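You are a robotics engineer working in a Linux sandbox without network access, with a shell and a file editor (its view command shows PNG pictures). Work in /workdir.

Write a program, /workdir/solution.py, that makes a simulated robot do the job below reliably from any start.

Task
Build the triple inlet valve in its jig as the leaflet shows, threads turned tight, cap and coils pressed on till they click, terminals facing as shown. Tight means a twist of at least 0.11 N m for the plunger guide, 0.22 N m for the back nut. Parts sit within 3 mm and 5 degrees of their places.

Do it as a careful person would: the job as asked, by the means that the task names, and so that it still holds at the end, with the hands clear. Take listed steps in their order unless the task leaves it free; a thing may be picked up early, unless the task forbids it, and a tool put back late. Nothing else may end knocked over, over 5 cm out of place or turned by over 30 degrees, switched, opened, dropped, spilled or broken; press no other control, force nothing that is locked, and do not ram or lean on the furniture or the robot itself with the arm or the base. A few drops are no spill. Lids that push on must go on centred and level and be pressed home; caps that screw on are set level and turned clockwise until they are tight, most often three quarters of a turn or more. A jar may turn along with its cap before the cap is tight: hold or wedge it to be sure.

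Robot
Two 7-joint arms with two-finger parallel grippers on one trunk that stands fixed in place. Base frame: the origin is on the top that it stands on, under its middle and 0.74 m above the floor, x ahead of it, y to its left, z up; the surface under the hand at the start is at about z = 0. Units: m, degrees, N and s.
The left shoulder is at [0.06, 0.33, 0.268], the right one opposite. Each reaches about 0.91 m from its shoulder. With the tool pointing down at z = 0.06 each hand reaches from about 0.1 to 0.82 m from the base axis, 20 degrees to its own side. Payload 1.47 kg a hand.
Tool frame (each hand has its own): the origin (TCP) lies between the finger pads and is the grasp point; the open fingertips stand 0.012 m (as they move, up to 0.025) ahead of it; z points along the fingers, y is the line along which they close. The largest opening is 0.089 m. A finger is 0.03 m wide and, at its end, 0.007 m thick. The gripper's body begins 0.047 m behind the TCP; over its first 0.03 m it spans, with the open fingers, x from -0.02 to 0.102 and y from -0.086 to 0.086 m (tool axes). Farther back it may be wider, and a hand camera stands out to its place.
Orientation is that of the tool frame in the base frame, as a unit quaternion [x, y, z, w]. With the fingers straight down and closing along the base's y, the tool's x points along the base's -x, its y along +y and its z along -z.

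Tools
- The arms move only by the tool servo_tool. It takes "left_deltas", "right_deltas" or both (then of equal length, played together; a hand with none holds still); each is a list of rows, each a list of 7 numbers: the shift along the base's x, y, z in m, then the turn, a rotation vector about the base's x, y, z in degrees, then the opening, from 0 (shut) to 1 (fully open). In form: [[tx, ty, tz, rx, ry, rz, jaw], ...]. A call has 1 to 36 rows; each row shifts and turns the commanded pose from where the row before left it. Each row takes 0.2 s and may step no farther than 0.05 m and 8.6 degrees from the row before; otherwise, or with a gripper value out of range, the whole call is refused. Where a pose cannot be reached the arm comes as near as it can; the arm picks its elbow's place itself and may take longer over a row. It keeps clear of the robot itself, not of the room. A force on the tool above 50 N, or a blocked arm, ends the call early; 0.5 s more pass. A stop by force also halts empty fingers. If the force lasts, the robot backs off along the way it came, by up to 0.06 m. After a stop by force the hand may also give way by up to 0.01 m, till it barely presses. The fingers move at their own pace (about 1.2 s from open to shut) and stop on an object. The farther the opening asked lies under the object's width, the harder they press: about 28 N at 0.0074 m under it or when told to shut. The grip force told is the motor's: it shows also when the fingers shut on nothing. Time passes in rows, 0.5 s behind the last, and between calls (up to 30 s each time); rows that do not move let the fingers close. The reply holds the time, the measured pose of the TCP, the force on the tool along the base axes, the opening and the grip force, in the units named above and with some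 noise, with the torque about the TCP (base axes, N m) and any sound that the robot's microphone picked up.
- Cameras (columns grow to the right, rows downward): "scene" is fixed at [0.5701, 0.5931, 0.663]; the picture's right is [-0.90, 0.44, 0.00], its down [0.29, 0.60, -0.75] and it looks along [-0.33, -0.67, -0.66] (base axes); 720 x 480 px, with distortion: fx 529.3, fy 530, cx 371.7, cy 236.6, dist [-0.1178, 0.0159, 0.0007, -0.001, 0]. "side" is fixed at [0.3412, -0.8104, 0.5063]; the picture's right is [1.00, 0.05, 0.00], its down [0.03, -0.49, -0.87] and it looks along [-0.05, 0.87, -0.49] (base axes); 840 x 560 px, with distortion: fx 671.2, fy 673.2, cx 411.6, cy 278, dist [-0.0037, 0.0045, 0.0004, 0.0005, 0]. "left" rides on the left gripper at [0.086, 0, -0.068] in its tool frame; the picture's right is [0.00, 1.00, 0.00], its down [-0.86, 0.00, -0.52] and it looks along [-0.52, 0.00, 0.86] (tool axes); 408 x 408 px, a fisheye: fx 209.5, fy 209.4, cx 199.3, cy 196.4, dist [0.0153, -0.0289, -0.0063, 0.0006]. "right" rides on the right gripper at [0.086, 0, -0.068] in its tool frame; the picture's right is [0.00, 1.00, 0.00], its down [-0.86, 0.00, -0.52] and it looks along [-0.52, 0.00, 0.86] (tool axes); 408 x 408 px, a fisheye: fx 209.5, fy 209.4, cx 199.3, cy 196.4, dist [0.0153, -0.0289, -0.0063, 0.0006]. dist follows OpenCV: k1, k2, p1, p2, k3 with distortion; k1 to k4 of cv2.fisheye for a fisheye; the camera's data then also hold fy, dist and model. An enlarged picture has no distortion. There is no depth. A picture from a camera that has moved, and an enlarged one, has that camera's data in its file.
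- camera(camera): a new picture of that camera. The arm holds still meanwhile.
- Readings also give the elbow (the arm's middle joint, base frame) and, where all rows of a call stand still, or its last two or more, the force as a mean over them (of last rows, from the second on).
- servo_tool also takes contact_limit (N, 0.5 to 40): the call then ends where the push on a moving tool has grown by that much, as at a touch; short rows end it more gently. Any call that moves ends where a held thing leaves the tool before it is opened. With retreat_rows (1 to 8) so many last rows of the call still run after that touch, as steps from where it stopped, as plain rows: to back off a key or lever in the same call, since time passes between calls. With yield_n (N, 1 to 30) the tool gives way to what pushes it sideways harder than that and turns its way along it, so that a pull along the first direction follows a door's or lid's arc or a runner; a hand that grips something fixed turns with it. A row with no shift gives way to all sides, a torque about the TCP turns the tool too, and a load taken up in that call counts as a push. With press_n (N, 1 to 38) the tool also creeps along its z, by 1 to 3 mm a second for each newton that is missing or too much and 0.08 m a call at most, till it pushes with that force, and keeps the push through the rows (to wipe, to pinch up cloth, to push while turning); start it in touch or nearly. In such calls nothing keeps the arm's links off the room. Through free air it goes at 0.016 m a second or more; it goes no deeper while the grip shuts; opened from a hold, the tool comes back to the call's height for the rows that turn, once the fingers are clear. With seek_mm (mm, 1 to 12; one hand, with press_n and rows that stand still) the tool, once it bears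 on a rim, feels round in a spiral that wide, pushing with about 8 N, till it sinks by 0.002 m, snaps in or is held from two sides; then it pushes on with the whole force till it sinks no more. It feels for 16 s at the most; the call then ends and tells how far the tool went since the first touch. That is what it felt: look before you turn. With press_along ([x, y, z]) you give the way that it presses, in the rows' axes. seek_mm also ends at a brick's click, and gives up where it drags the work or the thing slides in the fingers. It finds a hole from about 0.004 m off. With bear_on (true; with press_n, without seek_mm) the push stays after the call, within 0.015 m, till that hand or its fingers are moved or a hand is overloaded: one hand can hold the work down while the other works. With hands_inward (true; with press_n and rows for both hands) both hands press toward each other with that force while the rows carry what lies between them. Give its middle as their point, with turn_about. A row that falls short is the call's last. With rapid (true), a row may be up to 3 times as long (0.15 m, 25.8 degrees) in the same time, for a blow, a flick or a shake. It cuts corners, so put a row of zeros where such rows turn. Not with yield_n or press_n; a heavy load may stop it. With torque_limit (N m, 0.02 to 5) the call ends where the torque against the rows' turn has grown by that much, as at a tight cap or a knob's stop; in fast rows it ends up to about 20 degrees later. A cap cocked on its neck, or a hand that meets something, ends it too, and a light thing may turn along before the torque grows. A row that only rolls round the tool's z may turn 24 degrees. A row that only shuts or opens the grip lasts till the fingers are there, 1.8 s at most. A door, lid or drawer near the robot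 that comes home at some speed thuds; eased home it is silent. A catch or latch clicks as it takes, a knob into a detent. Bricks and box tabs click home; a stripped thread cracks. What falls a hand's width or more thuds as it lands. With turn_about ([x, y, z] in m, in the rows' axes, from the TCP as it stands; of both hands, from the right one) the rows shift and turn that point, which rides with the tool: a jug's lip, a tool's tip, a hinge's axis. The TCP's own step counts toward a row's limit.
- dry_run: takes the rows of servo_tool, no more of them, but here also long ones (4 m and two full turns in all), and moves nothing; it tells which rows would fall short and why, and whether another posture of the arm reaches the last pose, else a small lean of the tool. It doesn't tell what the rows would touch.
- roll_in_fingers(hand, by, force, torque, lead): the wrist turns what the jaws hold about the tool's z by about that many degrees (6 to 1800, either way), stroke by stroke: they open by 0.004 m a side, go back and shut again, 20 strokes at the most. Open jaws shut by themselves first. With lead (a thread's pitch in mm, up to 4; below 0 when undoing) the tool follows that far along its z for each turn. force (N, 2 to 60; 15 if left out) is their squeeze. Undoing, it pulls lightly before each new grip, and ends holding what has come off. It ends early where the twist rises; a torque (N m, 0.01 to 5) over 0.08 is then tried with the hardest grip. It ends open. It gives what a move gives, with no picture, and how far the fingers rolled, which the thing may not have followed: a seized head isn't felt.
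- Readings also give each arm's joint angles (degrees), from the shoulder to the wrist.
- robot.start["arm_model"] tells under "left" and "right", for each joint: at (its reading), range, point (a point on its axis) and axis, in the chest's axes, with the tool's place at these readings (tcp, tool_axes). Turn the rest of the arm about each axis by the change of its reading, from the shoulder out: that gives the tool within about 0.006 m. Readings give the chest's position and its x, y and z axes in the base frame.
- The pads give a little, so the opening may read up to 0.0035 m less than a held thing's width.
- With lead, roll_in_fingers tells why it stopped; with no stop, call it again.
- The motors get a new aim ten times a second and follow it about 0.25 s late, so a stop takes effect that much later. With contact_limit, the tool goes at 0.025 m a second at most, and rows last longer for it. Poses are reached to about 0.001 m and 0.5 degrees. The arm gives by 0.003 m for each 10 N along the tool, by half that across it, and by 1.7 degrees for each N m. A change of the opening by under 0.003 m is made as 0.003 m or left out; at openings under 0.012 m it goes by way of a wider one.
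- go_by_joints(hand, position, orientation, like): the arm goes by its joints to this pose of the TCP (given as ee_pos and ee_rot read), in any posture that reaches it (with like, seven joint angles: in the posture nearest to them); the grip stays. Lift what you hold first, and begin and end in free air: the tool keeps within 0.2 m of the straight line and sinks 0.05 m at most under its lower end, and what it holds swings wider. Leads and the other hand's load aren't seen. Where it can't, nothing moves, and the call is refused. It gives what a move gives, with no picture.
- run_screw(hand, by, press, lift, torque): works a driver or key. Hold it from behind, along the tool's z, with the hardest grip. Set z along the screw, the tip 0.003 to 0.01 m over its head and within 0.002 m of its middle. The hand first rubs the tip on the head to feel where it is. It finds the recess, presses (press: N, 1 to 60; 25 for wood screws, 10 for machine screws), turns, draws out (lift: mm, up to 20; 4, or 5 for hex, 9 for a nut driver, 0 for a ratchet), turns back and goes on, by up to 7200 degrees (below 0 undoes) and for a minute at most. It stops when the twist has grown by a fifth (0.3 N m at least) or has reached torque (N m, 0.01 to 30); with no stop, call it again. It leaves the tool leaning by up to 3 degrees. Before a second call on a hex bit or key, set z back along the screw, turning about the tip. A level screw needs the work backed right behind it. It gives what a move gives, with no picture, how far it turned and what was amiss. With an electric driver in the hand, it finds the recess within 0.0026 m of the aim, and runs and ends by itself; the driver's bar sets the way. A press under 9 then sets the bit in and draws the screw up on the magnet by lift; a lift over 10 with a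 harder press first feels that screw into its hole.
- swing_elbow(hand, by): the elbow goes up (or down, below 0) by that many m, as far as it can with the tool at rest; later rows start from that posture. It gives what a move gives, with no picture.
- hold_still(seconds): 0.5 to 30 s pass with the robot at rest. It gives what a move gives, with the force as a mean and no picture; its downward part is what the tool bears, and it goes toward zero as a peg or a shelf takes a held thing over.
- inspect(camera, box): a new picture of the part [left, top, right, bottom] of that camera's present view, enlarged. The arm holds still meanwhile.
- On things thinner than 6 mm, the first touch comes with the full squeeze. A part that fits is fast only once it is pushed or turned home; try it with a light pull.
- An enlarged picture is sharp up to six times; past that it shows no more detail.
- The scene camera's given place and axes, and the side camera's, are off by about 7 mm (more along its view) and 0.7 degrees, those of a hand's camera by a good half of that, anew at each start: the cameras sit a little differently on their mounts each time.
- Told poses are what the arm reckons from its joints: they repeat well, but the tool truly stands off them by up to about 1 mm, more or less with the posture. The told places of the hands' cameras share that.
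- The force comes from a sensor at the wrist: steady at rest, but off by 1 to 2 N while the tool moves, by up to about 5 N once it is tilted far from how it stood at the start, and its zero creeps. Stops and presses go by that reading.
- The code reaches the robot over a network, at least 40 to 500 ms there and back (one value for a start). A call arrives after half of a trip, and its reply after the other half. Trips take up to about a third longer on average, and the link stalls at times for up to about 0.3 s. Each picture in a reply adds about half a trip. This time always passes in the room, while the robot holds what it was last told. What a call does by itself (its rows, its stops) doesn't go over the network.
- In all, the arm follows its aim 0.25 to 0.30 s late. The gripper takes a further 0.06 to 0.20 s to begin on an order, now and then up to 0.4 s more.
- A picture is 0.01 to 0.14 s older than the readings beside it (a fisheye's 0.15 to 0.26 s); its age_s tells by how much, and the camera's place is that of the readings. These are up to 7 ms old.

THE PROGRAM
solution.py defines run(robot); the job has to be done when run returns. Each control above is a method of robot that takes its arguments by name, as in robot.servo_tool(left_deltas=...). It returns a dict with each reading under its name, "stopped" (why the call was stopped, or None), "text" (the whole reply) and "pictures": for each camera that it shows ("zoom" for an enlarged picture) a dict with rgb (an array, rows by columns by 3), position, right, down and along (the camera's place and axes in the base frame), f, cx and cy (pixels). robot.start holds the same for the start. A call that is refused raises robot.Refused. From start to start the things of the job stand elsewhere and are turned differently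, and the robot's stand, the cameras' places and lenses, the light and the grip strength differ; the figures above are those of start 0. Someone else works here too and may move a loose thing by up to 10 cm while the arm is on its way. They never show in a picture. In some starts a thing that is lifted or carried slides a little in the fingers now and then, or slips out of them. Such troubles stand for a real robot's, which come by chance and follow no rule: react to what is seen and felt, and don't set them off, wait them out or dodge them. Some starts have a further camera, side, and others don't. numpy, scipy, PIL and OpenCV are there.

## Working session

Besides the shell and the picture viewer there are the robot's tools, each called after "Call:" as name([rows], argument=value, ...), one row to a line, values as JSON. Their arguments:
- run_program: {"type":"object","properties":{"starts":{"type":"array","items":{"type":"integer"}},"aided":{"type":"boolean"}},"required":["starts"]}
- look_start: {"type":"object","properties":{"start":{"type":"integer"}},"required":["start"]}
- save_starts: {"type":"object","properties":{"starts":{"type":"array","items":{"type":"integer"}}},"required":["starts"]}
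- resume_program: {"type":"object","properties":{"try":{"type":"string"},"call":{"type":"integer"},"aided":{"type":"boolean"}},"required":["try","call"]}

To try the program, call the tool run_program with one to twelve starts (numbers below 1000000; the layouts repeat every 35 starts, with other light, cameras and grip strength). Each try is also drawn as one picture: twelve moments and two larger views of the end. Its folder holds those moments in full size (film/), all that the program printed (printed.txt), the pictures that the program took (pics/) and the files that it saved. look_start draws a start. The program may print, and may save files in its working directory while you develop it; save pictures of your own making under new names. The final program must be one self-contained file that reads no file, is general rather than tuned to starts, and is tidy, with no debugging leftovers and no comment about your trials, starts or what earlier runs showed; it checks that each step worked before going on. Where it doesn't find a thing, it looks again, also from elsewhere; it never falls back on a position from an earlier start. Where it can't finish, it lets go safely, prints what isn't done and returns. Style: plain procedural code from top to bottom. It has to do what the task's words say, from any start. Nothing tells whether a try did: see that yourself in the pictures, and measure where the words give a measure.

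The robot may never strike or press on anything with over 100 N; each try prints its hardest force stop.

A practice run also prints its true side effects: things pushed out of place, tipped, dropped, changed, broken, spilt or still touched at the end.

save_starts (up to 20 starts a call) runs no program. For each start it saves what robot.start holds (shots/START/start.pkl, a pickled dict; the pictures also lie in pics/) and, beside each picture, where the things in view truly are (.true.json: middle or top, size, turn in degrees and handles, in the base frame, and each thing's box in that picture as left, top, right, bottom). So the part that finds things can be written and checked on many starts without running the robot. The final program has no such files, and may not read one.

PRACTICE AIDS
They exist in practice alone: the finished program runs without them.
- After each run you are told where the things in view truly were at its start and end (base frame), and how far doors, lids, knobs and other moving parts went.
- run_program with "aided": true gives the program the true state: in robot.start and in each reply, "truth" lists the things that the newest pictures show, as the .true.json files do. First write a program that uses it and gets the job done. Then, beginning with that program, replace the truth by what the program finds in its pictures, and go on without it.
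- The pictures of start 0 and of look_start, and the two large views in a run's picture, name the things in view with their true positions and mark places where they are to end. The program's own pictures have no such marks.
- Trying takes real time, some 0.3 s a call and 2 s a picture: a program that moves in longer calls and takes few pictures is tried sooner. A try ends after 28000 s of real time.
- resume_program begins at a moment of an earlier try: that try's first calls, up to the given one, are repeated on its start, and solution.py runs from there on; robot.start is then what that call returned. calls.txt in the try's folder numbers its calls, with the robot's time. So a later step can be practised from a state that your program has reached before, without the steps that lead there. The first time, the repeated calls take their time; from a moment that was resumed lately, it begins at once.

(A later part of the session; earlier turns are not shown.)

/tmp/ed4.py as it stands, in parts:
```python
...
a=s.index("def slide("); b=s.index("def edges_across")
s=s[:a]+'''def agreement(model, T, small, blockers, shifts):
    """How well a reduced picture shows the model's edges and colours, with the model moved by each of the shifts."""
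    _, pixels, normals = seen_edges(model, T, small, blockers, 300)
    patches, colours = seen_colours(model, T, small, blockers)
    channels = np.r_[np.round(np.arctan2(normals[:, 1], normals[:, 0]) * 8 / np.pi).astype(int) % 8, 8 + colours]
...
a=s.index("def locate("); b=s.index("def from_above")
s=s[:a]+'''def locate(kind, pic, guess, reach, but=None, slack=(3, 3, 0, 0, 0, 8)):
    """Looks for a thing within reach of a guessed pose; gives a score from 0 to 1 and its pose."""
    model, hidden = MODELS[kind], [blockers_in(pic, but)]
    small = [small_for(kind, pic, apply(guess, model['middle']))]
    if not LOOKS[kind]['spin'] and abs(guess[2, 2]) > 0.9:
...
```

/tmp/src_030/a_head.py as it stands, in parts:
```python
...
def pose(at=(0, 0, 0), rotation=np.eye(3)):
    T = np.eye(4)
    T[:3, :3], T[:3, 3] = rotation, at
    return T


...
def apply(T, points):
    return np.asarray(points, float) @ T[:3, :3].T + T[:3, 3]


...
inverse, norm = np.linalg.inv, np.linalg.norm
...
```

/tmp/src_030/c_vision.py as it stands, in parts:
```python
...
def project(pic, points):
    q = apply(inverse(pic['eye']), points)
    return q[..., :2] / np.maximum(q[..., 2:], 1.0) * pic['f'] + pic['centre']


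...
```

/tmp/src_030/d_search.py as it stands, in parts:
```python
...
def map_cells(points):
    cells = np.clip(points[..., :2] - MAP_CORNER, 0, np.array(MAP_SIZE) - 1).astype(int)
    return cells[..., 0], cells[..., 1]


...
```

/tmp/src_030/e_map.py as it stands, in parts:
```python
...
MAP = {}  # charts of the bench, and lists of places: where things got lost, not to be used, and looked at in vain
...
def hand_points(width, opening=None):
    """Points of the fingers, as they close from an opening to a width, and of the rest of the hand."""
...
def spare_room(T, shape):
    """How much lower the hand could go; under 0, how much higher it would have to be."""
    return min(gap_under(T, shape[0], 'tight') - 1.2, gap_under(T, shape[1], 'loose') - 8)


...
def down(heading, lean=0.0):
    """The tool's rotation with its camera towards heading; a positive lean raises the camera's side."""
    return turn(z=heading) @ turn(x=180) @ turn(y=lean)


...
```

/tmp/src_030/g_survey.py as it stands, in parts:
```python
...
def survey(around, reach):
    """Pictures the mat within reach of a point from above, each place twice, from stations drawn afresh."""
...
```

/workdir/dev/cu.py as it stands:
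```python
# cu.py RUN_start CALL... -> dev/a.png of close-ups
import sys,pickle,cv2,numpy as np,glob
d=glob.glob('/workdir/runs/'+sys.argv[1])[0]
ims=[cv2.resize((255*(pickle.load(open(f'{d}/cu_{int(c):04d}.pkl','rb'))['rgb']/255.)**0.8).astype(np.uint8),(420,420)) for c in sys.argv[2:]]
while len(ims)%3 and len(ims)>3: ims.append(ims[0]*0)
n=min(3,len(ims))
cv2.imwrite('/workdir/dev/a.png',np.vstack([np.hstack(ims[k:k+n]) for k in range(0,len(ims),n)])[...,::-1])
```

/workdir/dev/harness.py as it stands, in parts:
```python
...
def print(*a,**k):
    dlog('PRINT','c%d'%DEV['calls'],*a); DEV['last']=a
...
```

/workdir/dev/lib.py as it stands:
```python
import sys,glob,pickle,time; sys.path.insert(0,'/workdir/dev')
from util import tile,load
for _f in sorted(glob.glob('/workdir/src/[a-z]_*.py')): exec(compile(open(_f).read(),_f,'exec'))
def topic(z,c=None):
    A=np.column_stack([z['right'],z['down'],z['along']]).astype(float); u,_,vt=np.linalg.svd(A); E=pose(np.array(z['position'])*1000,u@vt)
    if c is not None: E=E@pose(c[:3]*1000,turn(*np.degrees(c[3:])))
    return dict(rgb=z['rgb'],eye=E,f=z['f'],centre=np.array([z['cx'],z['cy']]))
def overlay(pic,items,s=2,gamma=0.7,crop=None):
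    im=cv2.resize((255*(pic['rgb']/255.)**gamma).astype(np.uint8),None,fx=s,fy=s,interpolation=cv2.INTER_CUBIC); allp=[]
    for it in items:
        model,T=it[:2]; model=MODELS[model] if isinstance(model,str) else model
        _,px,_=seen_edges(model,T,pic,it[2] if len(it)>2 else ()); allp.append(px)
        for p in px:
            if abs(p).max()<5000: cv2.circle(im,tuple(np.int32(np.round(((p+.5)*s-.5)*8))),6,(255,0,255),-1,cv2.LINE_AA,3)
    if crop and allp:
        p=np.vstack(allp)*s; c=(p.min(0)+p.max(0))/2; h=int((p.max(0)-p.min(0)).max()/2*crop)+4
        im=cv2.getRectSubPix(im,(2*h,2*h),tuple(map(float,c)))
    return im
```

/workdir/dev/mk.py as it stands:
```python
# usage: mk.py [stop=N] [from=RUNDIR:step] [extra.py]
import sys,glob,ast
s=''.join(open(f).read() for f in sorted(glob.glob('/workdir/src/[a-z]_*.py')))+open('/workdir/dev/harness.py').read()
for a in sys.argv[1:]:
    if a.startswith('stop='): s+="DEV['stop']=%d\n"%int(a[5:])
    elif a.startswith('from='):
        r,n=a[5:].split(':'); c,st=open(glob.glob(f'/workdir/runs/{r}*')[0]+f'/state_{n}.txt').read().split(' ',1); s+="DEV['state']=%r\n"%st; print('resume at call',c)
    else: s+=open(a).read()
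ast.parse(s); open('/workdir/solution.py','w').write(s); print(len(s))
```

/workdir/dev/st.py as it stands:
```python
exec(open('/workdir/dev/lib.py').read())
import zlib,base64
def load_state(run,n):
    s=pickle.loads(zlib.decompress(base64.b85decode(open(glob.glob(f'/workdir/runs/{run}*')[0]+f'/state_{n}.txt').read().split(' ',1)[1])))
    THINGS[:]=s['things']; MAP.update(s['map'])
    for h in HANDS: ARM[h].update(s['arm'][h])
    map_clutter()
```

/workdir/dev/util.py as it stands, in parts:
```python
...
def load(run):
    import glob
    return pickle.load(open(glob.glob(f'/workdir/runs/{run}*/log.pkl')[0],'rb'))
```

View /workdir/dev/a.png

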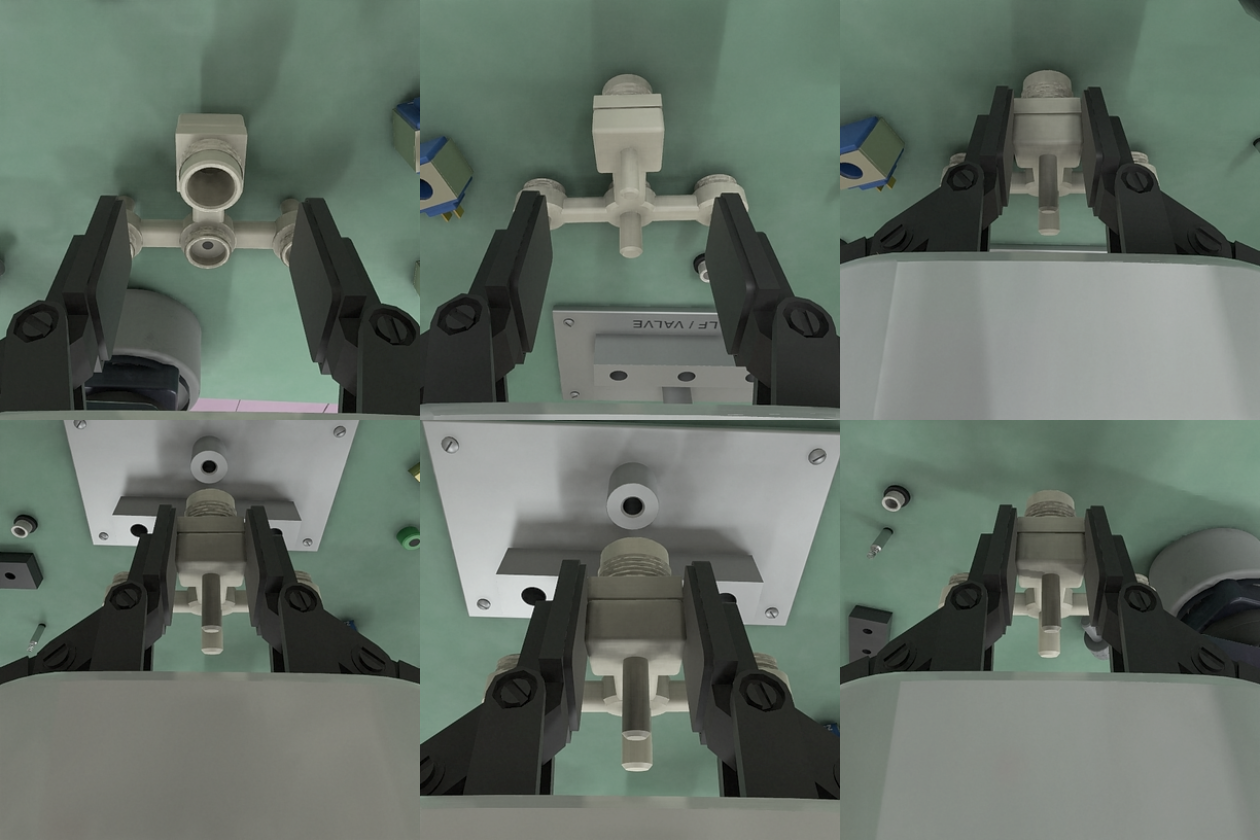

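```bash
cd /workdir; sh(){ awk -v a=$2 -v b=$3 '{n=$1+0; if($1 ~ /^[0-9]+$/) c=n} c>=a && c<=b' runs/$1/log.txt | grep -v dry_run | cut -c1-${4:-170}; }; sh 030_start12 623 650 | grep -v -E "coil|nut|guide|limiter|diaph|plunger"; ls runs/030_start12/cu_06[2-5]*; grep -o "('cap'[^)]*)" runs/030_start12/log.txt
```

```text
623 t928 servo l 2  [322.9 425.5 330.7] F 0 1 0.5 w88.7 g0 j -2 85 -18  
PRINT c623 survey 10 pics ['cap'] missing []
PLAN cap [ 431. -341.    9.] up 1.00 right w 31 [ -2. 371.  32.  -7.  -0.] gap 276 -> up 1.00 cpu 0.2
626 t932 servo r 2  [258.1 -527.6 330.0] F 0 0 0.3 w38.7 g0 j 11 87 -58  
628 t937 servo r 19  [431.9 -340.6 87.0] F 0 0 0.5 w38.7 g0 j 34 43 -18  
629 t939 swing r 0 by=0.3 [431.7 -340.8 86.9] F 0 0 0.4 w38.7 g0 j 19 38 -6 right hand out of reach, approached as far as the arm can: row 1 
630 t940 servo r 3  [431.8 -340.9 86.9] F 0 0 0.3 w38.7 g0 j 19 38 -7  
631 t942 servo r 2  [431.7 -340.9 86.9] F 0 0 0.3 w56.1 g0 j 19 38 -7  
   fit 632 cap share 0.55 moved [-0.65  0.17 -0.  ] [0. 0. 0.] [ 430.5 -340.9    0. ]
   locate cap 0.79
634 t944 servo r 2  [431.7 -340.9 86.9] F 0 0 0.3 w45.0 g0 j 19 38 -7  
635 t946 servo r 3  [430.0 -341.0 56.5] F 0 0 0.1 w45.0 g0 j -7 30 13  
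636 t948 servo r 6 conta=5 [429.5 -340.9 30.9] F 0 1 0.3 w45.0 g0 j -25 28 26  
637 t950 servo r 2  [429.4 -340.9 30.8] F 0 1 0.4 w30.4 g27 j -25 28 26  
   fit 638 cap share 0.62 moved [-0.99  0.06  0.  ] [-0. -0. -0.] [ 429.5 -340.9   -0. ]
639 t952 servo r 4  [430.1 -341.2 85.9] F 0 1 0.6 w30.4 g28 j 18 38 -6  
642 t957 servo r 16  [409.1 -149.3 135.7] F 0 0 0.5 w30.4 g27 j 26 51 -14  
643 t958 swing r 0 by=0.3 [409.3 -149.3 135.5] F 0 1 0.1 w30.4 g27 j 9 47 -1 right hand out of reach, approached as far as the arm can: row 1 
644 t960 servo r 3  [409.3 -149.4 135.6] F 0 0 0.1 w30.4 g27 j 9 47 -1  
   fit 645 cap share 0.70 moved [ 0.46 -0.09 -0.36] [ 0.   0.8 -0. ] [ 409.9 -149.1  105.2]
   fit 646 body share 0.46 moved [-0.15  0.11  0.  ] [-0. -0. -0.] [ 354.4 -150.1    7.4]
647 t962 servo r 3  [410.2 -150.0 112.1] F 1 1 0.1 w30.4 g28 j 6 41 0  
648 t963 servo r 3  [411.1 -149.6 107.8] F -1 1 10.0 w30.4 g28 j 5 41 2  
649 t964 servo r 7 conta=4 [411.2 -149.6 107.9] F 0 1 2.0 w30.4 g28 j 5 41 2 stopped in row 2 (right hand): TOUCH 
650 t982 servo r 3 press=9 seek_=3 [409.5 -150.8 106.8] F 3 2 7.8 w29.5 g26 j 8 40 -1 the right tool went since the first touch: [-0.0014, -0.0014, -0.0006] 
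PRINT c650 Setback with the cap: the cap did not go into its place.
runs/030_start12/cu_0632.pkl
runs/030_start12/cu_0638.pkl
runs/030_start12/cu_0645.pkl
runs/030_start12/cu_0646.pkl
runs/030_start12/cu_0657.pkl
runs/030_start12/cu_0658.pkl
('cap', 0.81, [478.0, -500.0])
('cap', 0.81, [478.0, -500.0])
('cap', 0.81, [478.0, -500.0])
('cap', 0.81, [478.0, -500.0])
('cap', (55.0, 0)
('cap', 0.81, [413.0, -484.0])
('cap', 0.78, [431.0, -341.0])
```

```bash
cd /workdir; ls runs/030_start12/cu_05[5-9]*; python3 dev/cu.py 030_start12 $(ls runs/030_start12/cu_05[5-9]* | sed 's/.*cu_//;s/.pkl//' | tail -3) 632 638 645;  sh(){ awk -v a=$2 -v b=$3 '{n=$1+0; if($1 ~ /^[0-9]+$/) c=n} c>=a && c<=b' runs/$1/log.txt | cut -c1-${4:-170}; }; sh 030_start12 224 245 220 | grep -v -E "locate|fit"; sh 030_start12 425 436 | grep -v locate; sh 030_start12 460 467 | grep -v locate
```

```text
runs/030_start12/cu_0550.pkl
runs/030_start12/cu_0559.pkl
runs/030_start12/cu_0588.pkl
runs/030_start12/cu_0594.pkl
224 t314 servo l 12  [345.5 -145.9 135.7] F 0 0 -0.2 w88.7 g0 j -12 54 -125  
survey 113 [('column', 1.0, [37.0, -330.0]), ('jig', 0.74, [377.0, -150.0]), ('body', 0.63, [222.0, -247.0]), ('stand', 0.74, [280.0, 71.0]), ('bracket', 0.82, [446.0, -343.0]), ('coil', 0.69, [206.0, -379.0]), ('coil', 
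PRINT c225 survey 113 pics  missing []
226 dry_run left left: row 23, 24, 25 (row 23: the arm would meet the other arm; short by 0.003 m and 3.0 degrees; another posture of the arm reaches the last pose)
227 dry_run left left: row 27, 28, 29 (row 27: the arm would meet the other arm; short by 0.003 m and 2.0 degrees; another posture of the arm reaches the last pose)
228 dry_run left every row is in reach
229 dry_run left every row is in reach
PLAN body [ 222. -247.   31.] up 1.00 left w 29.8 [-76. 579.  53.  45.  -0.] gap 44 -> up 1.00 cpu 0.1
230 t348 servo l 2  [345.5 -145.9 135.8] F 0 0 -0.2 w38.1 g0 j -12 54 -125  
231 dry_run left left: row 23 (row 23: the arm would meet the other arm; short by 0.003 m and 3.0 degrees; no clear posture reaches the last pose from here; it does with the tool turned by [-13.0, 8.0, 0.0] degrees about
PRINT c231 Setback with the body: there is no free way for the left hand.
232 t349 servo l 2  [345.5 -145.9 135.7] F 0 0 -0.2 w38.1 g0 j -12 54 -125  
233 t350 servo r 2  [257.2 -527.9 330.0] F 1 0 -0.1 w88.7 g0 j -4 85 -41  
=== step 0 ('body', (0, 0)) call 233 cpu 152
234 dry_run left left: row 23, 24, 25 (row 23: the arm would meet the other arm; short by 0.004 m and 3.0 degrees; another posture of the arm reaches the last pose)
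235 dry_run left left: row 27, 28, 29 (row 27: the arm would meet the other arm; short by 0.003 m and 2.0 degrees; another posture of the arm reaches the last pose)
236 dry_run left every row is in reach
237 dry_run left every row is in reach
PLAN body [ 222. -247.   31.] up 1.00 left w 29.8 [-76. 579.  53.  45.  -0.] gap 44 -> up 1.00 cpu 0.1
238 t353 servo l 2  [345.5 -145.9 135.7] F 0 0 -0.2 w38.1 g0 j -12 54 -125  
239 dry_run left left: row 23 (row 23: the arm would meet the other arm; short by 0.004 m and 3.0 degrees; no clear posture reaches the last pose from here; it does with the tool turned by [-13.0, 8.0, 0.0] degrees about
PRINT c239 Setback with the body: there is no free way for the left hand.
240 t354 servo l 2  [345.5 -145.9 135.7] F 0 0 -0.1 w38.1 g0 j -12 54 -125  
241 t355 servo r 2  [257.2 -527.9 330.0] F 1 0 0.0 w88.7 g0 j -4 85 -41  
242 dry_run left left: row 22, 23, 24 (row 22: the arm would meet the other arm; short by 0.004 m and 3.0 degrees; another posture of the arm reaches the last pose)
243 dry_run left left: row 26, 27, 28 (row 26: the arm would meet the other arm; short by 0.003 m and 2.0 degrees; another posture of the arm reaches the last pose)
244 dry_run left left: row 27 (row 27: the arm would meet the other arm; short by 0.047 m and 0.0 degrees; another posture of the arm reaches the last pose)
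245 dry_run left left: row 26 (row 26: the arm would meet the other arm; short by 0.047 m and 0.0 degrees; another posture of the arm reaches the last pose)
425 dry_run right every row is in reach
426 dry_run right every row is in reach
PLAN filter [ 258. -359.   12.] up 1.00 right w 18 [ -8. 200.  33. -31.   0.] gap 102 -> up 1.00 cpu 0.2
427 t681 servo r 2  [409.8 -149.9 149.7] F 0 1 -0.1 w25.7 g0 j 3 48 -6  
428 dry_run right every row is in reach
429 t686 servo r 17  [258.2 -359.6 87.9] F 1 0 0.3 w25.7 g0 j 6 49 27  
430 t687 servo r 2  [258.3 -359.6 87.9] F 1 1 0.2 w54.9 g0 j 6 49 27  
   fit 431 filter share 0.70 moved [ 0.35 -0.03 -0.  ] [ 0.  -0.   2.9] [ 258.5 -359.5    0. ]
432 dry_run right every row is in reach
433 t690 servo r 2  [258.3 -359.6 87.9] F 1 1 0.2 w31.6 g0 j 6 49 27  
434 t691 servo r 2  [258.0 -359.7 58.4] F 1 1 -0.1 w31.6 g0 j 23 40 20  
435 t692 servo r 7 conta=5 [258.5 -359.7 56.9] F 1 1 0.1 w31.6 g0 j 23 40 20 right hand out of reach, approached as far as the arm can: row 1 (row 1: the arm would meet t
PRINT c435 Setback with the filter: the fingers met something on their way to the filter.
436 t693 servo l 2  [322.9 425.5 330.8] F 0 1 0.5 w70.4 g0 j -2 85 -18  
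460 t722 servo r 15  [258.7 -358.9 88.1] F 0 1 0.5 w25.7 g0 j 5 49 -28  
461 t724 servo r 2  [258.8 -359.0 88.2] F 0 0 0.4 w54.9 g0 j 5 49 -28  
   fit 462 filter share 0.68 moved [0.48 0.07 0.  ] [ 0.  -0.   2.5] [ 258.4 -359.3    0. ]
463 dry_run right every row is in reach
464 t726 servo r 2  [258.8 -359.0 88.2] F 1 0 0.4 w31.6 g0 j 5 49 -28  
465 t728 servo r 2  [258.9 -359.5 58.4] F 1 1 0.4 w31.6 g0 j 23 40 -36  
466 t729 servo r 7 conta=5 [259.1 -359.6 57.4] F 0 1 0.2 w31.6 g0 j 24 40 -37 right hand out of reach, approached as far as the arm can: row 2 (row 2: the arm would meet 
PRINT c466 Setback with the filter: the fingers met something on their way to the filter.
467 t730 servo l 2  [322.9 425.5 330.8] F 0 1 0.5 w88.7 g0 j -2 85 -18  
```

View /workdir/dev/a.png

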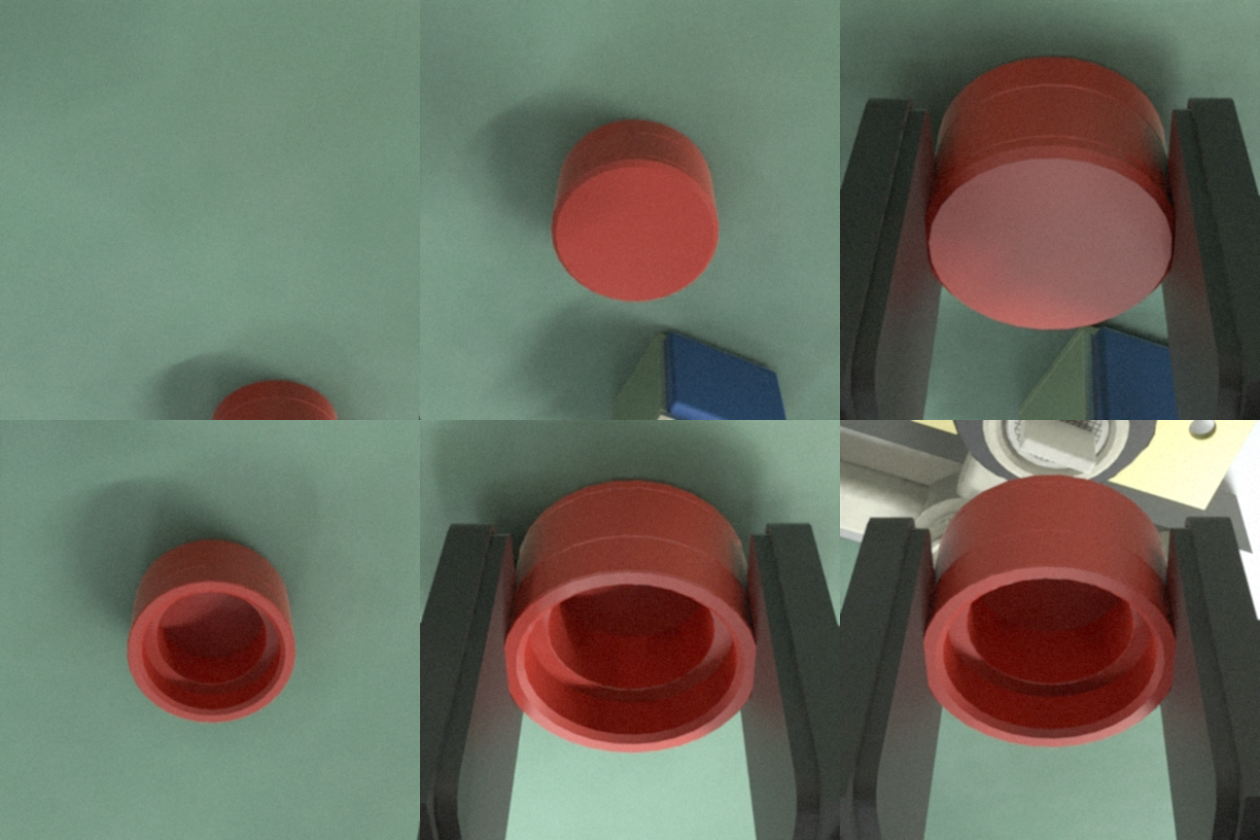

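```bash
cd /workdir; grep -H -E "^PRINT.*(left the tool|slipped|not where|did not come up|did not close)" runs/0{20,26,28,30}*/log.txt | sed 's/runs.//; s/.log.txt:PRINT//' | cut -c1-110; grep -H SLID runs/0{20,26,28,30}*/log.txt | grep -v -E "coil|start22|030_start12" | cut -c6-100; sh(){ awk -v a=$2 -v b=$3 '{n=$1+0; if($1 ~ /^[0-9]+$/) c=n} c>=a && c<=b' runs/$1/log.txt | cut -c1-${4:-170}; }; grep -E "^(435|466|499) " runs/030_start12/log.txt | cut -c60-400; grep -E "^(825|1013) " runs/030_start1/log.txt | cut -c1-400; grep -E "^(909|922|1035|1068|1101|1132) " runs/030_start30/log.txt | cut -c1-400
```

```text
026_start11 c408 Setback with the diaphragm: the diaphragm is not where it was seen.
026_start11 c805 Setback with the guide: the guide is not where it was seen.
026_start11 c853 Setback with the guide: the guide is not where it was seen.
026_start17 c685 Setback with the filter: the fingers did not close on the filter.
026_start33 c212 Setback with the body: the body did not come up.
028_start1 c712 Setback with the plunger: the left hand did not arrive: stopped in row 17 (left hand): the hel
028_start11 c497 Setback with the diaphragm: the diaphragm is not where it was seen.
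028_start11 c700 Setback with the plunger: the plunger is not where it was seen.
028_start22 c278 Setback with the bracket: the fingers did not close on the bracket.
028_start30 c1791 Setback with the plunger: the fingers did not close on the plunger.
028_start33 c305 Setback with the nut: the fingers did not close on the nut.
028_start33 c1066 Setback with the coil: the coil did not come up.
028_start8 c618 Setback with the plunger: the left hand did not arrive: stopped in row 17 (left hand): the hel
028_start8 c1113 Setback with the coil: the left hand did not arrive: stopped in row 23 (left hand): the held 
030_start12 c559 Setback with the cap: the cap is not where it was seen.
030_start12 c598 Setback with the cap: the right hand did not arrive: stopped in row 14 (right hand): the held
030_start17 c501 Setback with the cap: the fingers did not close on the coil.
030_start22 c285 Setback with the body: the left hand did not arrive: stopped in row 9 (left hand): the held t
026_start12/log.txt:SLID bracket [ 1.4  0.1 -0.9] [-0.  -0.2 -0. ]
028_start1/log.txt:SLID guide [-0.1  0.  -1. ] [ 0.  -0.4 -0. ]
028_start11/log.txt:SLID plunger [ 1.  -0.1  0.5] [-0.   0.1  0. ]
028_start30/log.txt:SLID plunger [-1.8  0.   0.4] [ 0.  -0.5  0. ]
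028_start33/log.txt:SLID body [-0.  -0.   0.5] [0.  1.3 0. ]
1.6 g0 j 23 40 20 right hand out of reach, approached as far as the arm can: row 1 (row 1: the arm would meet the robot's body; short by 0.003 m and 0.0 degrees) 
1.6 g0 j 24 40 -37 right hand out of reach, approached as far as the arm can: row 2 (row 2: the arm would meet the robot's body; short by 0.004 m and 0.0 degrees) 
2.5 g0 j 24 40 -59 right hand out of reach, approached as far as the arm can: row 1 (row 1: the arm would meet the robot's body; short by 0.003 m and 0.0 degrees) 
825 t1206 servo l 6 conta=5 [424.5 432.7 58.6] F -1 -0 1.6 w26.8 g0 j 0 30 -1 stopped in row 5 (left hand): TOUCH 
1013 t1598 servo l 6 conta=5 [420.9 431.5 59.8] F 0 0 0.8 w27.2 g0 j -1 31 3 stopped in row 5 (left hand): TOUCH 
909 t1317 servo r 6  [352.8 -0.1 100.8] F -1 -0 -0.1 w22.8 g0 j 98 -95 -176 right hand out of reach, approached as far as the arm can: row 6 (row 6: joint 6, 7 at its end (1 is at the shoulder); short by 0.006 m and 1.0 degrees) 
922 t1335 servo r 6  [353.1 -0.7 106.3] F -1 -0 -0.3 w23.1 g0 j 99 -94 -175 right hand out of reach, approached as far as the arm can: row 5 (row 5: joint 6, 7 at its end (1 is at the shoulder); short by 0.006 m and 1.0 degrees) 
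1035 t1553 servo l 7 conta=5 [452.0 300.4 56.7] F -0 0 4.5 w27.1 g0 j -4 30 67 stopped in row 3 (left hand): TOUCH 
1068 t1616 servo l 7 conta=5 [452.0 300.0 56.9] F -1 1 4.8 w26.7 g0 j -4 30 67 stopped in row 3 (left hand): TOUCH 
1101 t1674 servo l 7 conta=5 [451.4 300.0 56.6] F 0 -0 3.9 w27.1 g0 j -5 30 68 stopped in row 3 (left hand): TOUCH 
1132 t1710 servo l 7 conta=5 [450.8 301.4 55.5] F -2 1 4.0 w26.7 g0 j -5 30 68 stopped in row 3 (left hand): TOUCH 
```

```bash
cd /workdir; sh(){ awk -v a=$2 -v b=$3 '{n=$1+0; if($1 ~ /^[0-9]+$/) c=n} c>=a && c<=b' runs/$1/log.txt | cut -c1-${4:-170}; }; grep -E "^[0-9]+ t[0-9]+ (servo|swing|roll)" runs/030_start30/log.txt | awk '{for(i=1;i<=NF;i++) if($i=="j"){s=($(i+2)<0)?"neg":"pos"; if(s!=last[$4]){print prev[$4]; print $0}; last[$4]=s; prev[$4]=$0}}' | cut -c1-120; grep -E "^PLAN" runs/030_start17/log.txt | tail -4;  sh 030_start17 1185 1241 260 | grep -v -E "locate|fit" | sed 's/^[0-9]* dry_run [a-z]* //; s/row [0-9, ]*(row [0-9]*://; s/short by.*degrees;//' | cut -c1-150 | sort | uniq -c | sort -rn | head -20
```

```text
1 t1 servo l 1  [391.1 247.4 330.7] F 0 -0 0.1 w88.8 g0 j -22 86 -144  

2 t2 servo r 2  [445.5 -124.3 329.5] F 0 0 0.3 w88.8 g0 j -2 79 -150  
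653 t991 servo r 2  [258.1 -528.1 327.8] F -0 -0 0.0 w15.8 g0 j -8 86 -36  
655 t999 servo r 36  [216.6 1.7 83.4] F 0 -0 0.3 w15.8 g0 j 48 -68 -1  
858 t1235 servo l 4  [152.8 82.8 85.0] F 0 -0 0.7 w12.9 g22 j 34 46 52  
861 t1244 servo l 36  [283.2 26.5 106.7] F 0 0 0.5 w12.9 g22 j -16 -2 -66  
861 t1244 servo l 36  [283.2 26.5 106.7] F 0 0 0.5 w12.9 g22 j -16 -2 -66  
862 t1246 servo l 7  [233.2 25.4 99.8] F 0 0 0.3 w12.9 g21 j -22 10 -81  
PLAN coil none of 62 x 90 cpu 5.6
PLAN coil none of 62 x 90 cpu 5.7
PLAN coil none of 62 x 90 cpu 5.8
PLAN coil none of 62 x 90 cpu 5.9
     10 right:  the arm would meet the robot's body;  no clear posture reaches the last pose from here)
     10 left:  the arm would meet the other arm;  no clear posture reaches the last pose from here)
      9 left:  the arm would meet the robot's body;  no clear posture reaches the last pose from here)
      8 right:  the arm would meet the robot's body;  another posture of the arm reaches the last pose)
      8 left:  the arm would meet the other arm;  another posture of the arm reaches the last pose)
      2 every row is in reach
      1 right:  the arm would meet the robot's body;  no clear posture reaches the last pose from here; it does with the tool turned by [23.0, -16.0, -11.0] d
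      1 left:  the arm is stretched;  another posture of the arm reaches the last pose)
      1 SEAT coil left rise -0.5/0deg score 0.73
      1 PRINT c1241 Setback with the coil: no hand can get at the coil.
      1 PLAN coil none of 62 x 90 cpu 6.1
      1 === step 17 ('coil', (0, 50.0)) call 1190 cpu 167
      1 1194 t1939 servo l 3  [323.1 425.5 330.0] F 0 0 0.5 w69.9 g0 j -12 86 -7  
      1 1193 t1938 swing l 0 by=0.3 [322.6 425.5 329.8] F 0 0 0.7 w69.9 g0 j -12 87 -7 left hand out of reach, approached as far as the arm can: row 1 
      1 1192 t1937 servo l 30  [322.6 425.6 329.9] F 0 0 0.5 w69.9 g0 j -14 88 -3  
      1 1188 t1928 servo l 2  [285.9 -3.2 150.6] F 0 0 0.3 w69.9 g0 j 2 49 10  
      1 1187 t1926 servo l 1  [286.2 -3.3 150.8] F 0 0 0.3 w37.2 g0 j 2 49 10  
      1 1185 t1925 servo l 4  [286.8 -3.1 140.8] F 0 0 0.5 w37.2 g0 j 2 46 9  
```

```bash
cd /workdir; sh(){ awk -v a=$2 -v b=$3 '{n=$1+0; if($1 ~ /^[0-9]+$/) c=n} c>=a && c<=b' runs/$1/log.txt | cut -c1-${4:-170}; }; sh 030_start30 1024 1036 | grep -v -E "dry_run|plunger|diaph"; sh 030_start1 800 826 | grep -v -E "dry_run|plunger|diaph"; sh 030_start17 488 502 | grep -v -E "dry_run|plunger|diaph"
```

```text
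1024 t1540 servo r 3  [257.8 -528.6 329.8] F -1 -0 0.2 w70.0 g0 j 143 -93 -174  
PLAN guide [444. 289.  15.] up 0.00 left w 12.9 [ -4. 392.  30.  64.  -0.] gap 269 -> up 0.00 cpu 0.1
1027 t1542 servo l 2  [257.7 527.8 329.7] F 0 -1 1.1 w19.1 g0 j -10 87 -33  
1029 t1547 servo l 22  [450.4 299.5 85.3] F 0 -0 1.0 w19.1 g0 j 0 36 64  
1030 t1549 servo l 2  [450.4 299.6 85.3] F 0 -0 1.0 w55.1 g0 j 0 36 64  
   fit 1031 guide share 0.58 moved [-0.07  0.26 -0.  ] [-0.   0.   0.1] [432.  268.3  15.3]
   locate guide 0.71
1033 t1551 servo l 2  [450.4 299.6 85.3] F 0 -0 0.9 w27.1 g0 j 0 36 64  
1034 t1552 servo l 2  [451.5 300.6 57.2] F -2 1 5.6 w27.1 g0 j -3 31 66  
1035 t1553 servo l 7 conta=5 [452.0 300.4 56.7] F -0 0 4.5 w27.1 g0 j -4 30 67 stopped in row 3 (left hand): TOUCH 
PRINT c1035 Setback with the guide: the fingers met something on their way to the guide.
1036 t1554 servo l 2  [451.3 300.1 57.5] F 0 0 5.1 w27.1 g0 j -3 30 66  
801 t1173 servo l 2  [425.1 408.7 83.9] F -1 -0 -0.5 w26.8 g0 j -50 52 -44  
802 t1174 servo l 2  [424.7 408.2 53.6] F -1 -0 -0.3 w26.8 g0 j -55 49 -38  
803 t1176 servo l 6 conta=5 [425.1 408.5 29.2] F -1 -1 0.6 w26.8 g0 j -59 47 -34  
804 t1178 servo l 2  [425.1 408.4 29.3] F -1 -1 0.3 w12.8 g23 j -59 47 -34  
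   fit 805 guide share 0.59 moved [-1.34 -0.06  1.01] [-0.1  0.  -0.2] [423.4 456.4  19.1]
806 t1179 servo l 4  [425.2 408.5 84.0] F -1 -0 -0.4 w12.8 g23 j -51 51 -44  
809 t1186 servo l 28  [406.2 447.9 97.2] F -0 1 -1.0 w12.8 g23 j 82 78 -161  
   fit 810 guide share 0.62 moved [ 0.12 -0.03  0.03] [-0.   0.6  0. ] [424.4 432.7  54.2]
811 t1188 servo l 3  [406.2 447.0 57.5] F -0 1 -0.6 w12.8 g23 j 86 80 -167  
812 t1190 servo l 6 conta=3 [406.2 447.2 41.8] F -1 1 -0.1 w12.8 g22 j 88 82 -170 stopped in row 6 (left hand): TOUCH 
813 t1191 servo l 2  [406.2 447.2 41.7] F -1 1 -0.6 w18.8 g0 j 88 82 -170  
814 t1192 servo l 4  [406.5 447.2 96.7] F -1 1 -0.7 w18.8 g0 j 82 77 -161  
PLAN guide [424. 432.  24.] up 1.00 left w 12.9 [ 16. 378.  48.  -1.   0.] gap 283 -> up 1.00 cpu 0.3
817 t1194 servo l 2  [406.6 447.3 96.5] F -1 1 -0.9 w21.6 g0 j 82 77 -161  
819 t1199 servo l 19  [423.8 432.3 102.9] F 0 -0 0.6 w21.6 g0 j -1 40 -1  
820 t1201 servo l 2  [423.9 432.4 103.0] F 0 0 0.6 w54.8 g0 j -1 40 -1  
   fit 821 guide share 0.47 moved [-0.12 -0.59 -0.  ] [ 0. -0.  0.] [423.7 432.5   0. ]
   locate guide 0.66
823 t1203 servo l 2  [423.9 432.4 102.9] F 0 0 0.7 w26.8 g0 j -1 40 -1  
824 t1204 servo l 2  [423.2 432.7 72.6] F -0 0 0.8 w26.8 g0 j -0 34 -1  
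825 t1206 servo l 6 conta=5 [424.5 432.7 58.6] F -1 -0 1.6 w26.8 g0 j 0 30 -1 stopped in row 5 (left hand): TOUCH 
PRINT c825 Setback with the guide: the fingers met something on their way to the guide.
826 t1207 servo l 2  [423.8 433.0 59.0] F 0 -0 1.2 w26.8 g0 j 0 30 -1  
PLAN coil [ -86. -140.   13.] up 1.00 right w 31 [127. 244.  36. 134.   0.] gap 137 -> up 1.00 cpu 1.3
491 t741 servo r 2  [339.7 -330.1 329.5] F -0 0 0.5 w39.3 g0 j 2 85 -2  
493 t750 servo r 36  [-84.9 -133.8 106.3] F -0 0 0.3 w39.3 g0 j 19 48 -147  
494 t751 servo r 2  [-85.0 -133.8 91.1] F -0 0 0.5 w39.3 g0 j 19 44 -147  
495 t752 servo r 2  [-84.9 -133.8 91.1] F -0 0 0.5 w56.4 g0 j 19 44 -147  
   fit 496 coil share 0.70 moved [ 0.7  -0.02 -0.  ] [-0.  -0.  -0.1] [ -85.3 -134.6    0. ]
   locate coil 0.74
498 t755 servo r 2  [-84.9 -133.8 91.0] F -0 0 0.5 w45.2 g0 j 19 44 -147  
499 t756 servo r 3  [-85.4 -134.3 61.5] F -0 0 0.5 w45.2 g0 j 21 34 -148  
500 t758 servo r 7 conta=5 [-85.2 -134.7 35.6] F -0 0 0.6 w45.2 g0 j 21 26 -148  
501 t760 servo r 2  [-85.3 -134.7 35.6] F -0 0 0.5 w22.4 g0 j 20 26 -147  
PRINT c501 Setback with the cap: the fingers did not close on the coil.
502 t761 servo l 2  [323.4 425.8 330.2] F 0 -0 0.3 w70.5 g0 j -16 88 -2  
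```

```bash
cd /workdir; python3 - <<'EOF'
import pickle,cv2,numpy as np
L=[('030_start30',1031),('030_start1',821),('030_start17',496)]
ims=[cv2.resize((255*(pickle.load(open(f'runs/{d}/cu_{c:04d}.pkl','rb'))['rgb']/255.)**0.8).astype(np.uint8),(420,420)) for d,c in L]
cv2.imwrite('dev/a.png',np.hstack(ims)[...,::-1])
EOF
sh(){ awk -v a=$2 -v b=$3 '{n=$1+0; if($1 ~ /^[0-9]+$/) c=n} c>=a && c<=b' runs/$1/log.txt | cut -c1-${4:-170}; }; sh 030_start1 826 862 | grep -v -E "dry_run|plunger|diaph|locate" | tail -14;  sh 030_start17 526 585 | grep -E "PLAN|PRINT|survey" | cut -c1-130; grep -A1 "^survey 10" runs/030_start17/log.txt | grep -o "('coil'[^)]*)"; sh 030_start30 640 660 | grep -v -E "locate|fit"
```

```text
survey 10 [('column', 1.0, [37.0, -330.0]), ('jig', 0.71, [378.0, 150.0]), ('stand', 0.8, [280.0, 370.0]), ('coil', 0.67, [253.0, -226.0]), ('coil', 0.74, [382.0, -19.0])
PRINT c847 survey 10 pics ['guide'] missing []
PLAN guide [101. 196.  15.] up 0.00 left w 12.9 [-58. 271.  30.  15. -30.] gap 62 -> up 1.00 cpu 0.2
850 t1233 servo l 2  [257.3 528.5 330.3] F 0 0 0.4 w20.8 g0 j -7 86 -37  
852 t1240 servo l 30  [116.6 182.0 84.6] F -0 0 1.2 w20.8 g0 j 27 74 -7  
853 t1241 swing l 0 by=0.3 [116.8 182.0 84.6] F 0 -0 1.1 w20.8 g0 j 20 70 -0 left hand out of reach, approached as far as the arm can: row 1 
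854 t1242 servo l 3  [116.8 182.0 84.7] F 0 -0 1.0 w20.8 g0 j 20 70 -0  
855 t1244 servo l 2  [116.7 182.0 84.6] F 0 -0 0.9 w54.8 g0 j 20 70 -0  
   fit 856 guide share 0.58 moved [-0.2  -0.58  0.11] [ 0.1 -0.   0.1] [ 84.  212.9  15.3]
858 t1246 servo l 2  [116.8 182.0 84.6] F 0 -0 0.9 w26.8 g0 j 20 70 -0  
859 t1247 servo l 2  [116.6 182.4 54.5] F 0 0 1.1 w26.8 g0 j 20 62 0  
860 t1249 servo l 6 conta=5 [117.3 182.5 29.9] F 0 -0 1.0 w26.8 g0 j 18 54 2  
861 t1251 servo l 2  [117.2 182.6 29.9] F -0 -0 1.0 w12.8 g23 j 18 54 2  
   fit 862 guide share 0.66 moved [-1.21 -0.12  0.7 ] [0.1 0.  0.1] [ 83.3 214.1  15.3]
survey 10 [('column', 1.0, [37.0, -330.0]), ('jig', 0.8, [302.0, -19.0]), ('stand', 0.82, [389.0, 205.0]), ('coil', 0.66, [157.0, 
PRINT c526 survey 10 pics ['coil'] missing []
PLAN cap none of 12 x 108 cpu 3.2
PLAN coil [-149.  -70.   13.] up 1.00 left w 31 [-116.  511.   35.   15.  -15.] gap 224 -> up 1.00 cpu 0.3
PLAN cap [-72. -32.   9.] up 1.00 left w 31 [-112.  524.   29.   -5.  -30.] gap 201 -> up 1.00 cpu 1.1
PLAN cap none of 18 x 108 cpu 2.7
PRINT c582 Setback with the cap: no hand can get at the cap.
PLAN cap none of 17 x 108 cpu 2.8
PRINT c585 Setback with the cap: no hand can get at the cap.
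('coil', 0.66, [157.0, -349.0])
('coil', 0.66, [-86.0, -140.0])
('coil', 0.7, [23.0, -101.0])
('coil', 0.66, [157.0, -349.0])
('coil', 0.7, [23.0, -101.0])
('coil', 0.67, [-149.0, -70.0])
640 dry_run left every row is in reach
641 t971 servo l 21  [239.7 24.4 83.5] F 1 0 0.4 w7.9 g28 j 46 47 -136  
643 t973 servo l 3  [240.2 23.9 43.7] F 1 0 0.4 w7.9 g28 j 40 36 -135  
644 t975 servo l 6 conta=3 [240.2 24.1 28.5] F 1 0 1.6 w7.9 g28 j 38 33 -135 stopped in row 6 (left hand): TOUCH 
645 t976 servo l 2  [240.2 24.2 28.6] F 0 0 1.0 w13.5 g0 j 38 33 -135  
646 t978 servo l 4  [239.8 23.9 83.4] F 1 0 0.4 w13.9 g0 j 46 46 -135  
647 dry_run left every row is in reach
648 t986 servo l 29  [257.5 527.2 328.7] F 0 0 0.2 w13.9 g0 j -17 88 -25  
649 t987 swing l 0 by=0.3 [257.7 527.3 328.9] F 0 0 0.1 w13.9 g0 j -7 86 -36 left hand out of reach, approached as far as the arm can: row 1 
650 t988 servo l 3  [258.0 528.2 330.2] F 1 0 0.4 w13.9 g0 j -8 86 -36  
651 dry_run right every row is in reach
652 dry_run right every row is in reach
PLAN plunger [228.  12.   4.] up 0.00 right w 8 [ 85. 202.  27. -41.  52.] gap 235 -> up 1.00 cpu 1.3
653 t991 servo r 2  [258.1 -528.1 327.8] F -0 -0 0.0 w15.8 g0 j -8 86 -36  
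654 dry_run right every row is in reach
655 t999 servo r 36  [216.6 1.7 83.4] F 0 -0 0.3 w15.8 g0 j 48 -68 -1  
656 t1001 servo r 2  [216.6 1.6 83.3] F 0 -0 0.3 w55.1 g0 j 48 -68 -1  
658 dry_run right every row is in reach
659 t1003 servo r 2  [216.7 1.6 83.3] F 0 -1 0.2 w22.1 g0 j 48 -68 -1  
660 t1004 servo r 3  [216.2 1.0 52.5] F -0 -0 0.4 w22.1 g0 j 37 -76 1  
```

View /workdir/dev/a.png

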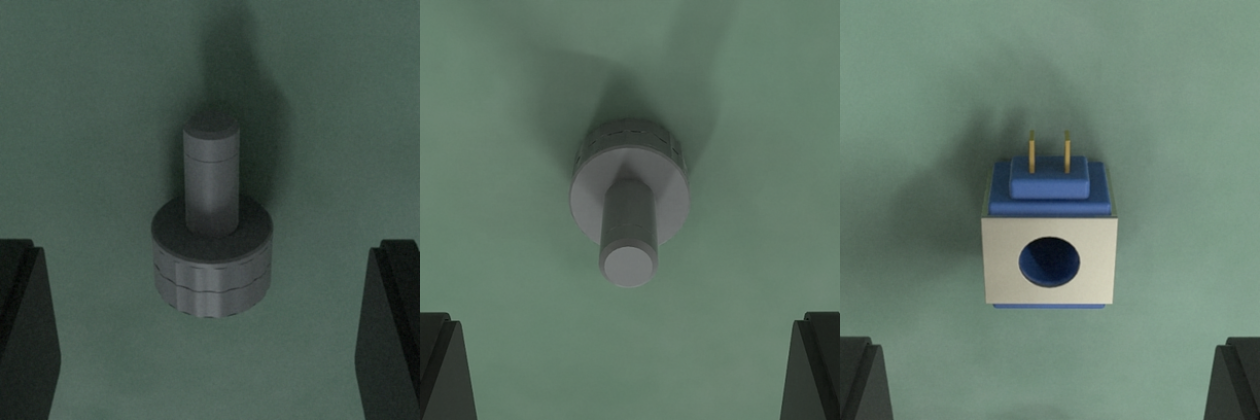

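```bash
cd /workdir; cat > dev/q.py <<'EOF'
exec(open('/workdir/dev/st.py').read())
ims=[]
for run,step,at,head in (('030_start30',13,(451.5,300.6,57),60),('030_start1',12,(424.5,432.7,58.6),15)):
    load_state(run,step)
    T=pose(at,down(head)); sh=hand_points(27)
    im=cv2.applyColorMap(np.uint8(np.minimum(MAP['exact'],300)**.6*8.3),cv2.COLORMAP_TURBO)
    for p in apply(T,np.vstack(sh)):
        if p[2]<230: im[map_cells(p)]=255
    c=map_cells(np.array(at)); im=im[c[0]-200:c[0]+220,c[1]-210:c[1]+210][::-1,::-1]
    print(run,spare_room(T,sh))
    S=pickle.load(open(glob.glob(f'/workdir/runs/{run}')[0]+'/survey.pkl','rb'))
    cam=apply(T,(100,0,-70))*(1,1,0)
    pics=sorted([p for p in S['pics'] if p['suits']==('large',)],key=lambda p:norm(project(p,cam)-p['rgb'].shape[0]/2))[:2]
    row=[im]
    for p in pics:
        r=np.ascontiguousarray(p['rgb'][...,::-1])
        for q in project(p,apply(T,np.vstack(sh)[np.vstack(sh)[:,2]>-130][::3])): cv2.circle(r,tuple(np.int32(q)),1,(255,0,255),-1)
        row.append(cv2.resize(r,(420,420)))
    ims.append(np.hstack(row))
cv2.imwrite('/workdir/dev/a.png',np.vstack(ims))
EOF
python3 dev/q.py
```

```text
030_start30 -48.0
030_start1 32.38440003064821
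```

View /workdir/dev/a.png

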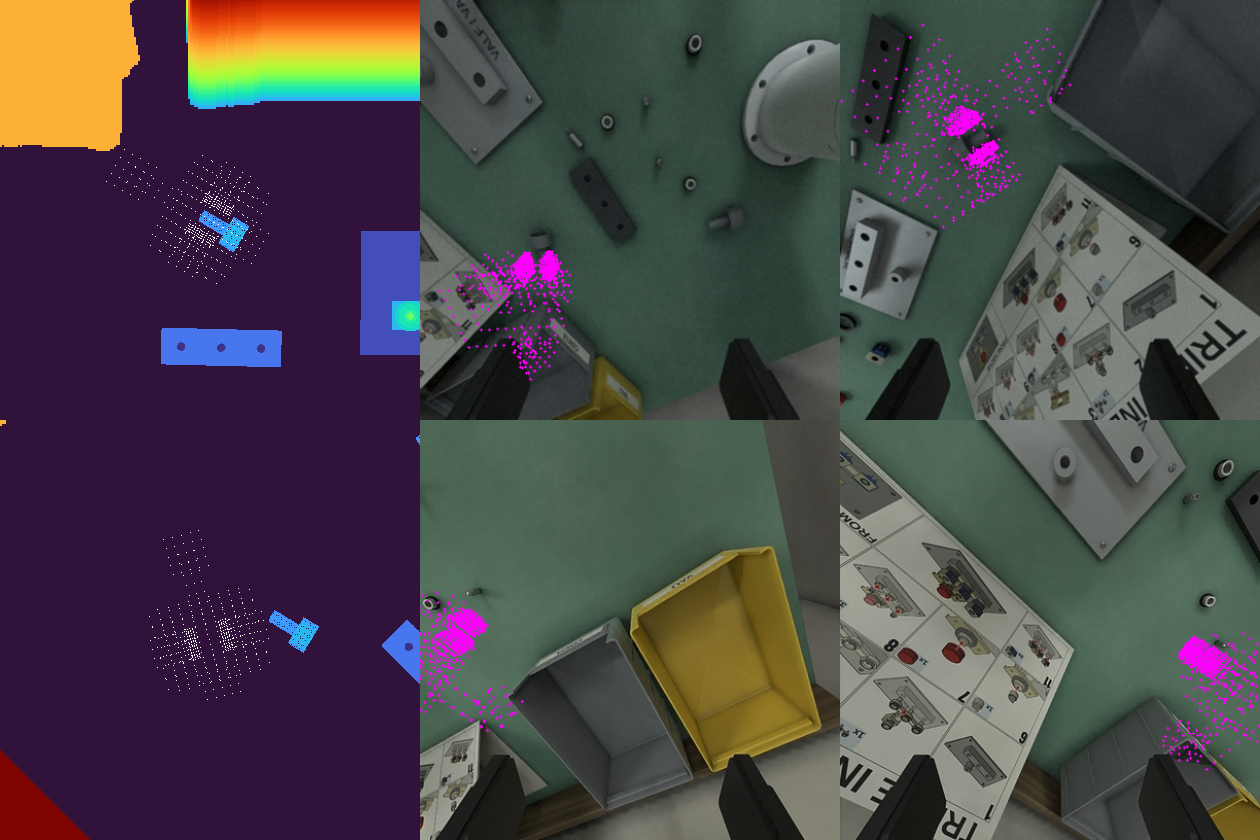

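```bash
cd /workdir; sed -i "s#glob.glob(f'/workdir/runs/{run}\*')\[0\]#sorted(glob.glob(f'/workdir/runs/{run}*'))[0]#" dev/st.py; sed -i "s#glob.glob(f'/workdir/runs/{r}\*')\[0\]#sorted(glob.glob(f'/workdir/runs/{r}*'))[0]#" dev/mk.py; python3 - <<'EOF'
import cv2,numpy as np
ims=[cv2.imread(f'/workdir/runs/030_start{s}/map.png') for s in (1,30,11,12)]
ims=[cv2.resize(im[:950,200:1600],None,fx=.45,fy=.45,interpolation=cv2.INTER_AREA) for im in ims]
cv2.imwrite('/workdir/dev/a.png',np.vstack([np.hstack(ims[:2]),np.hstack(ims[2:])]))
EOF
```

```text
(no output)
```

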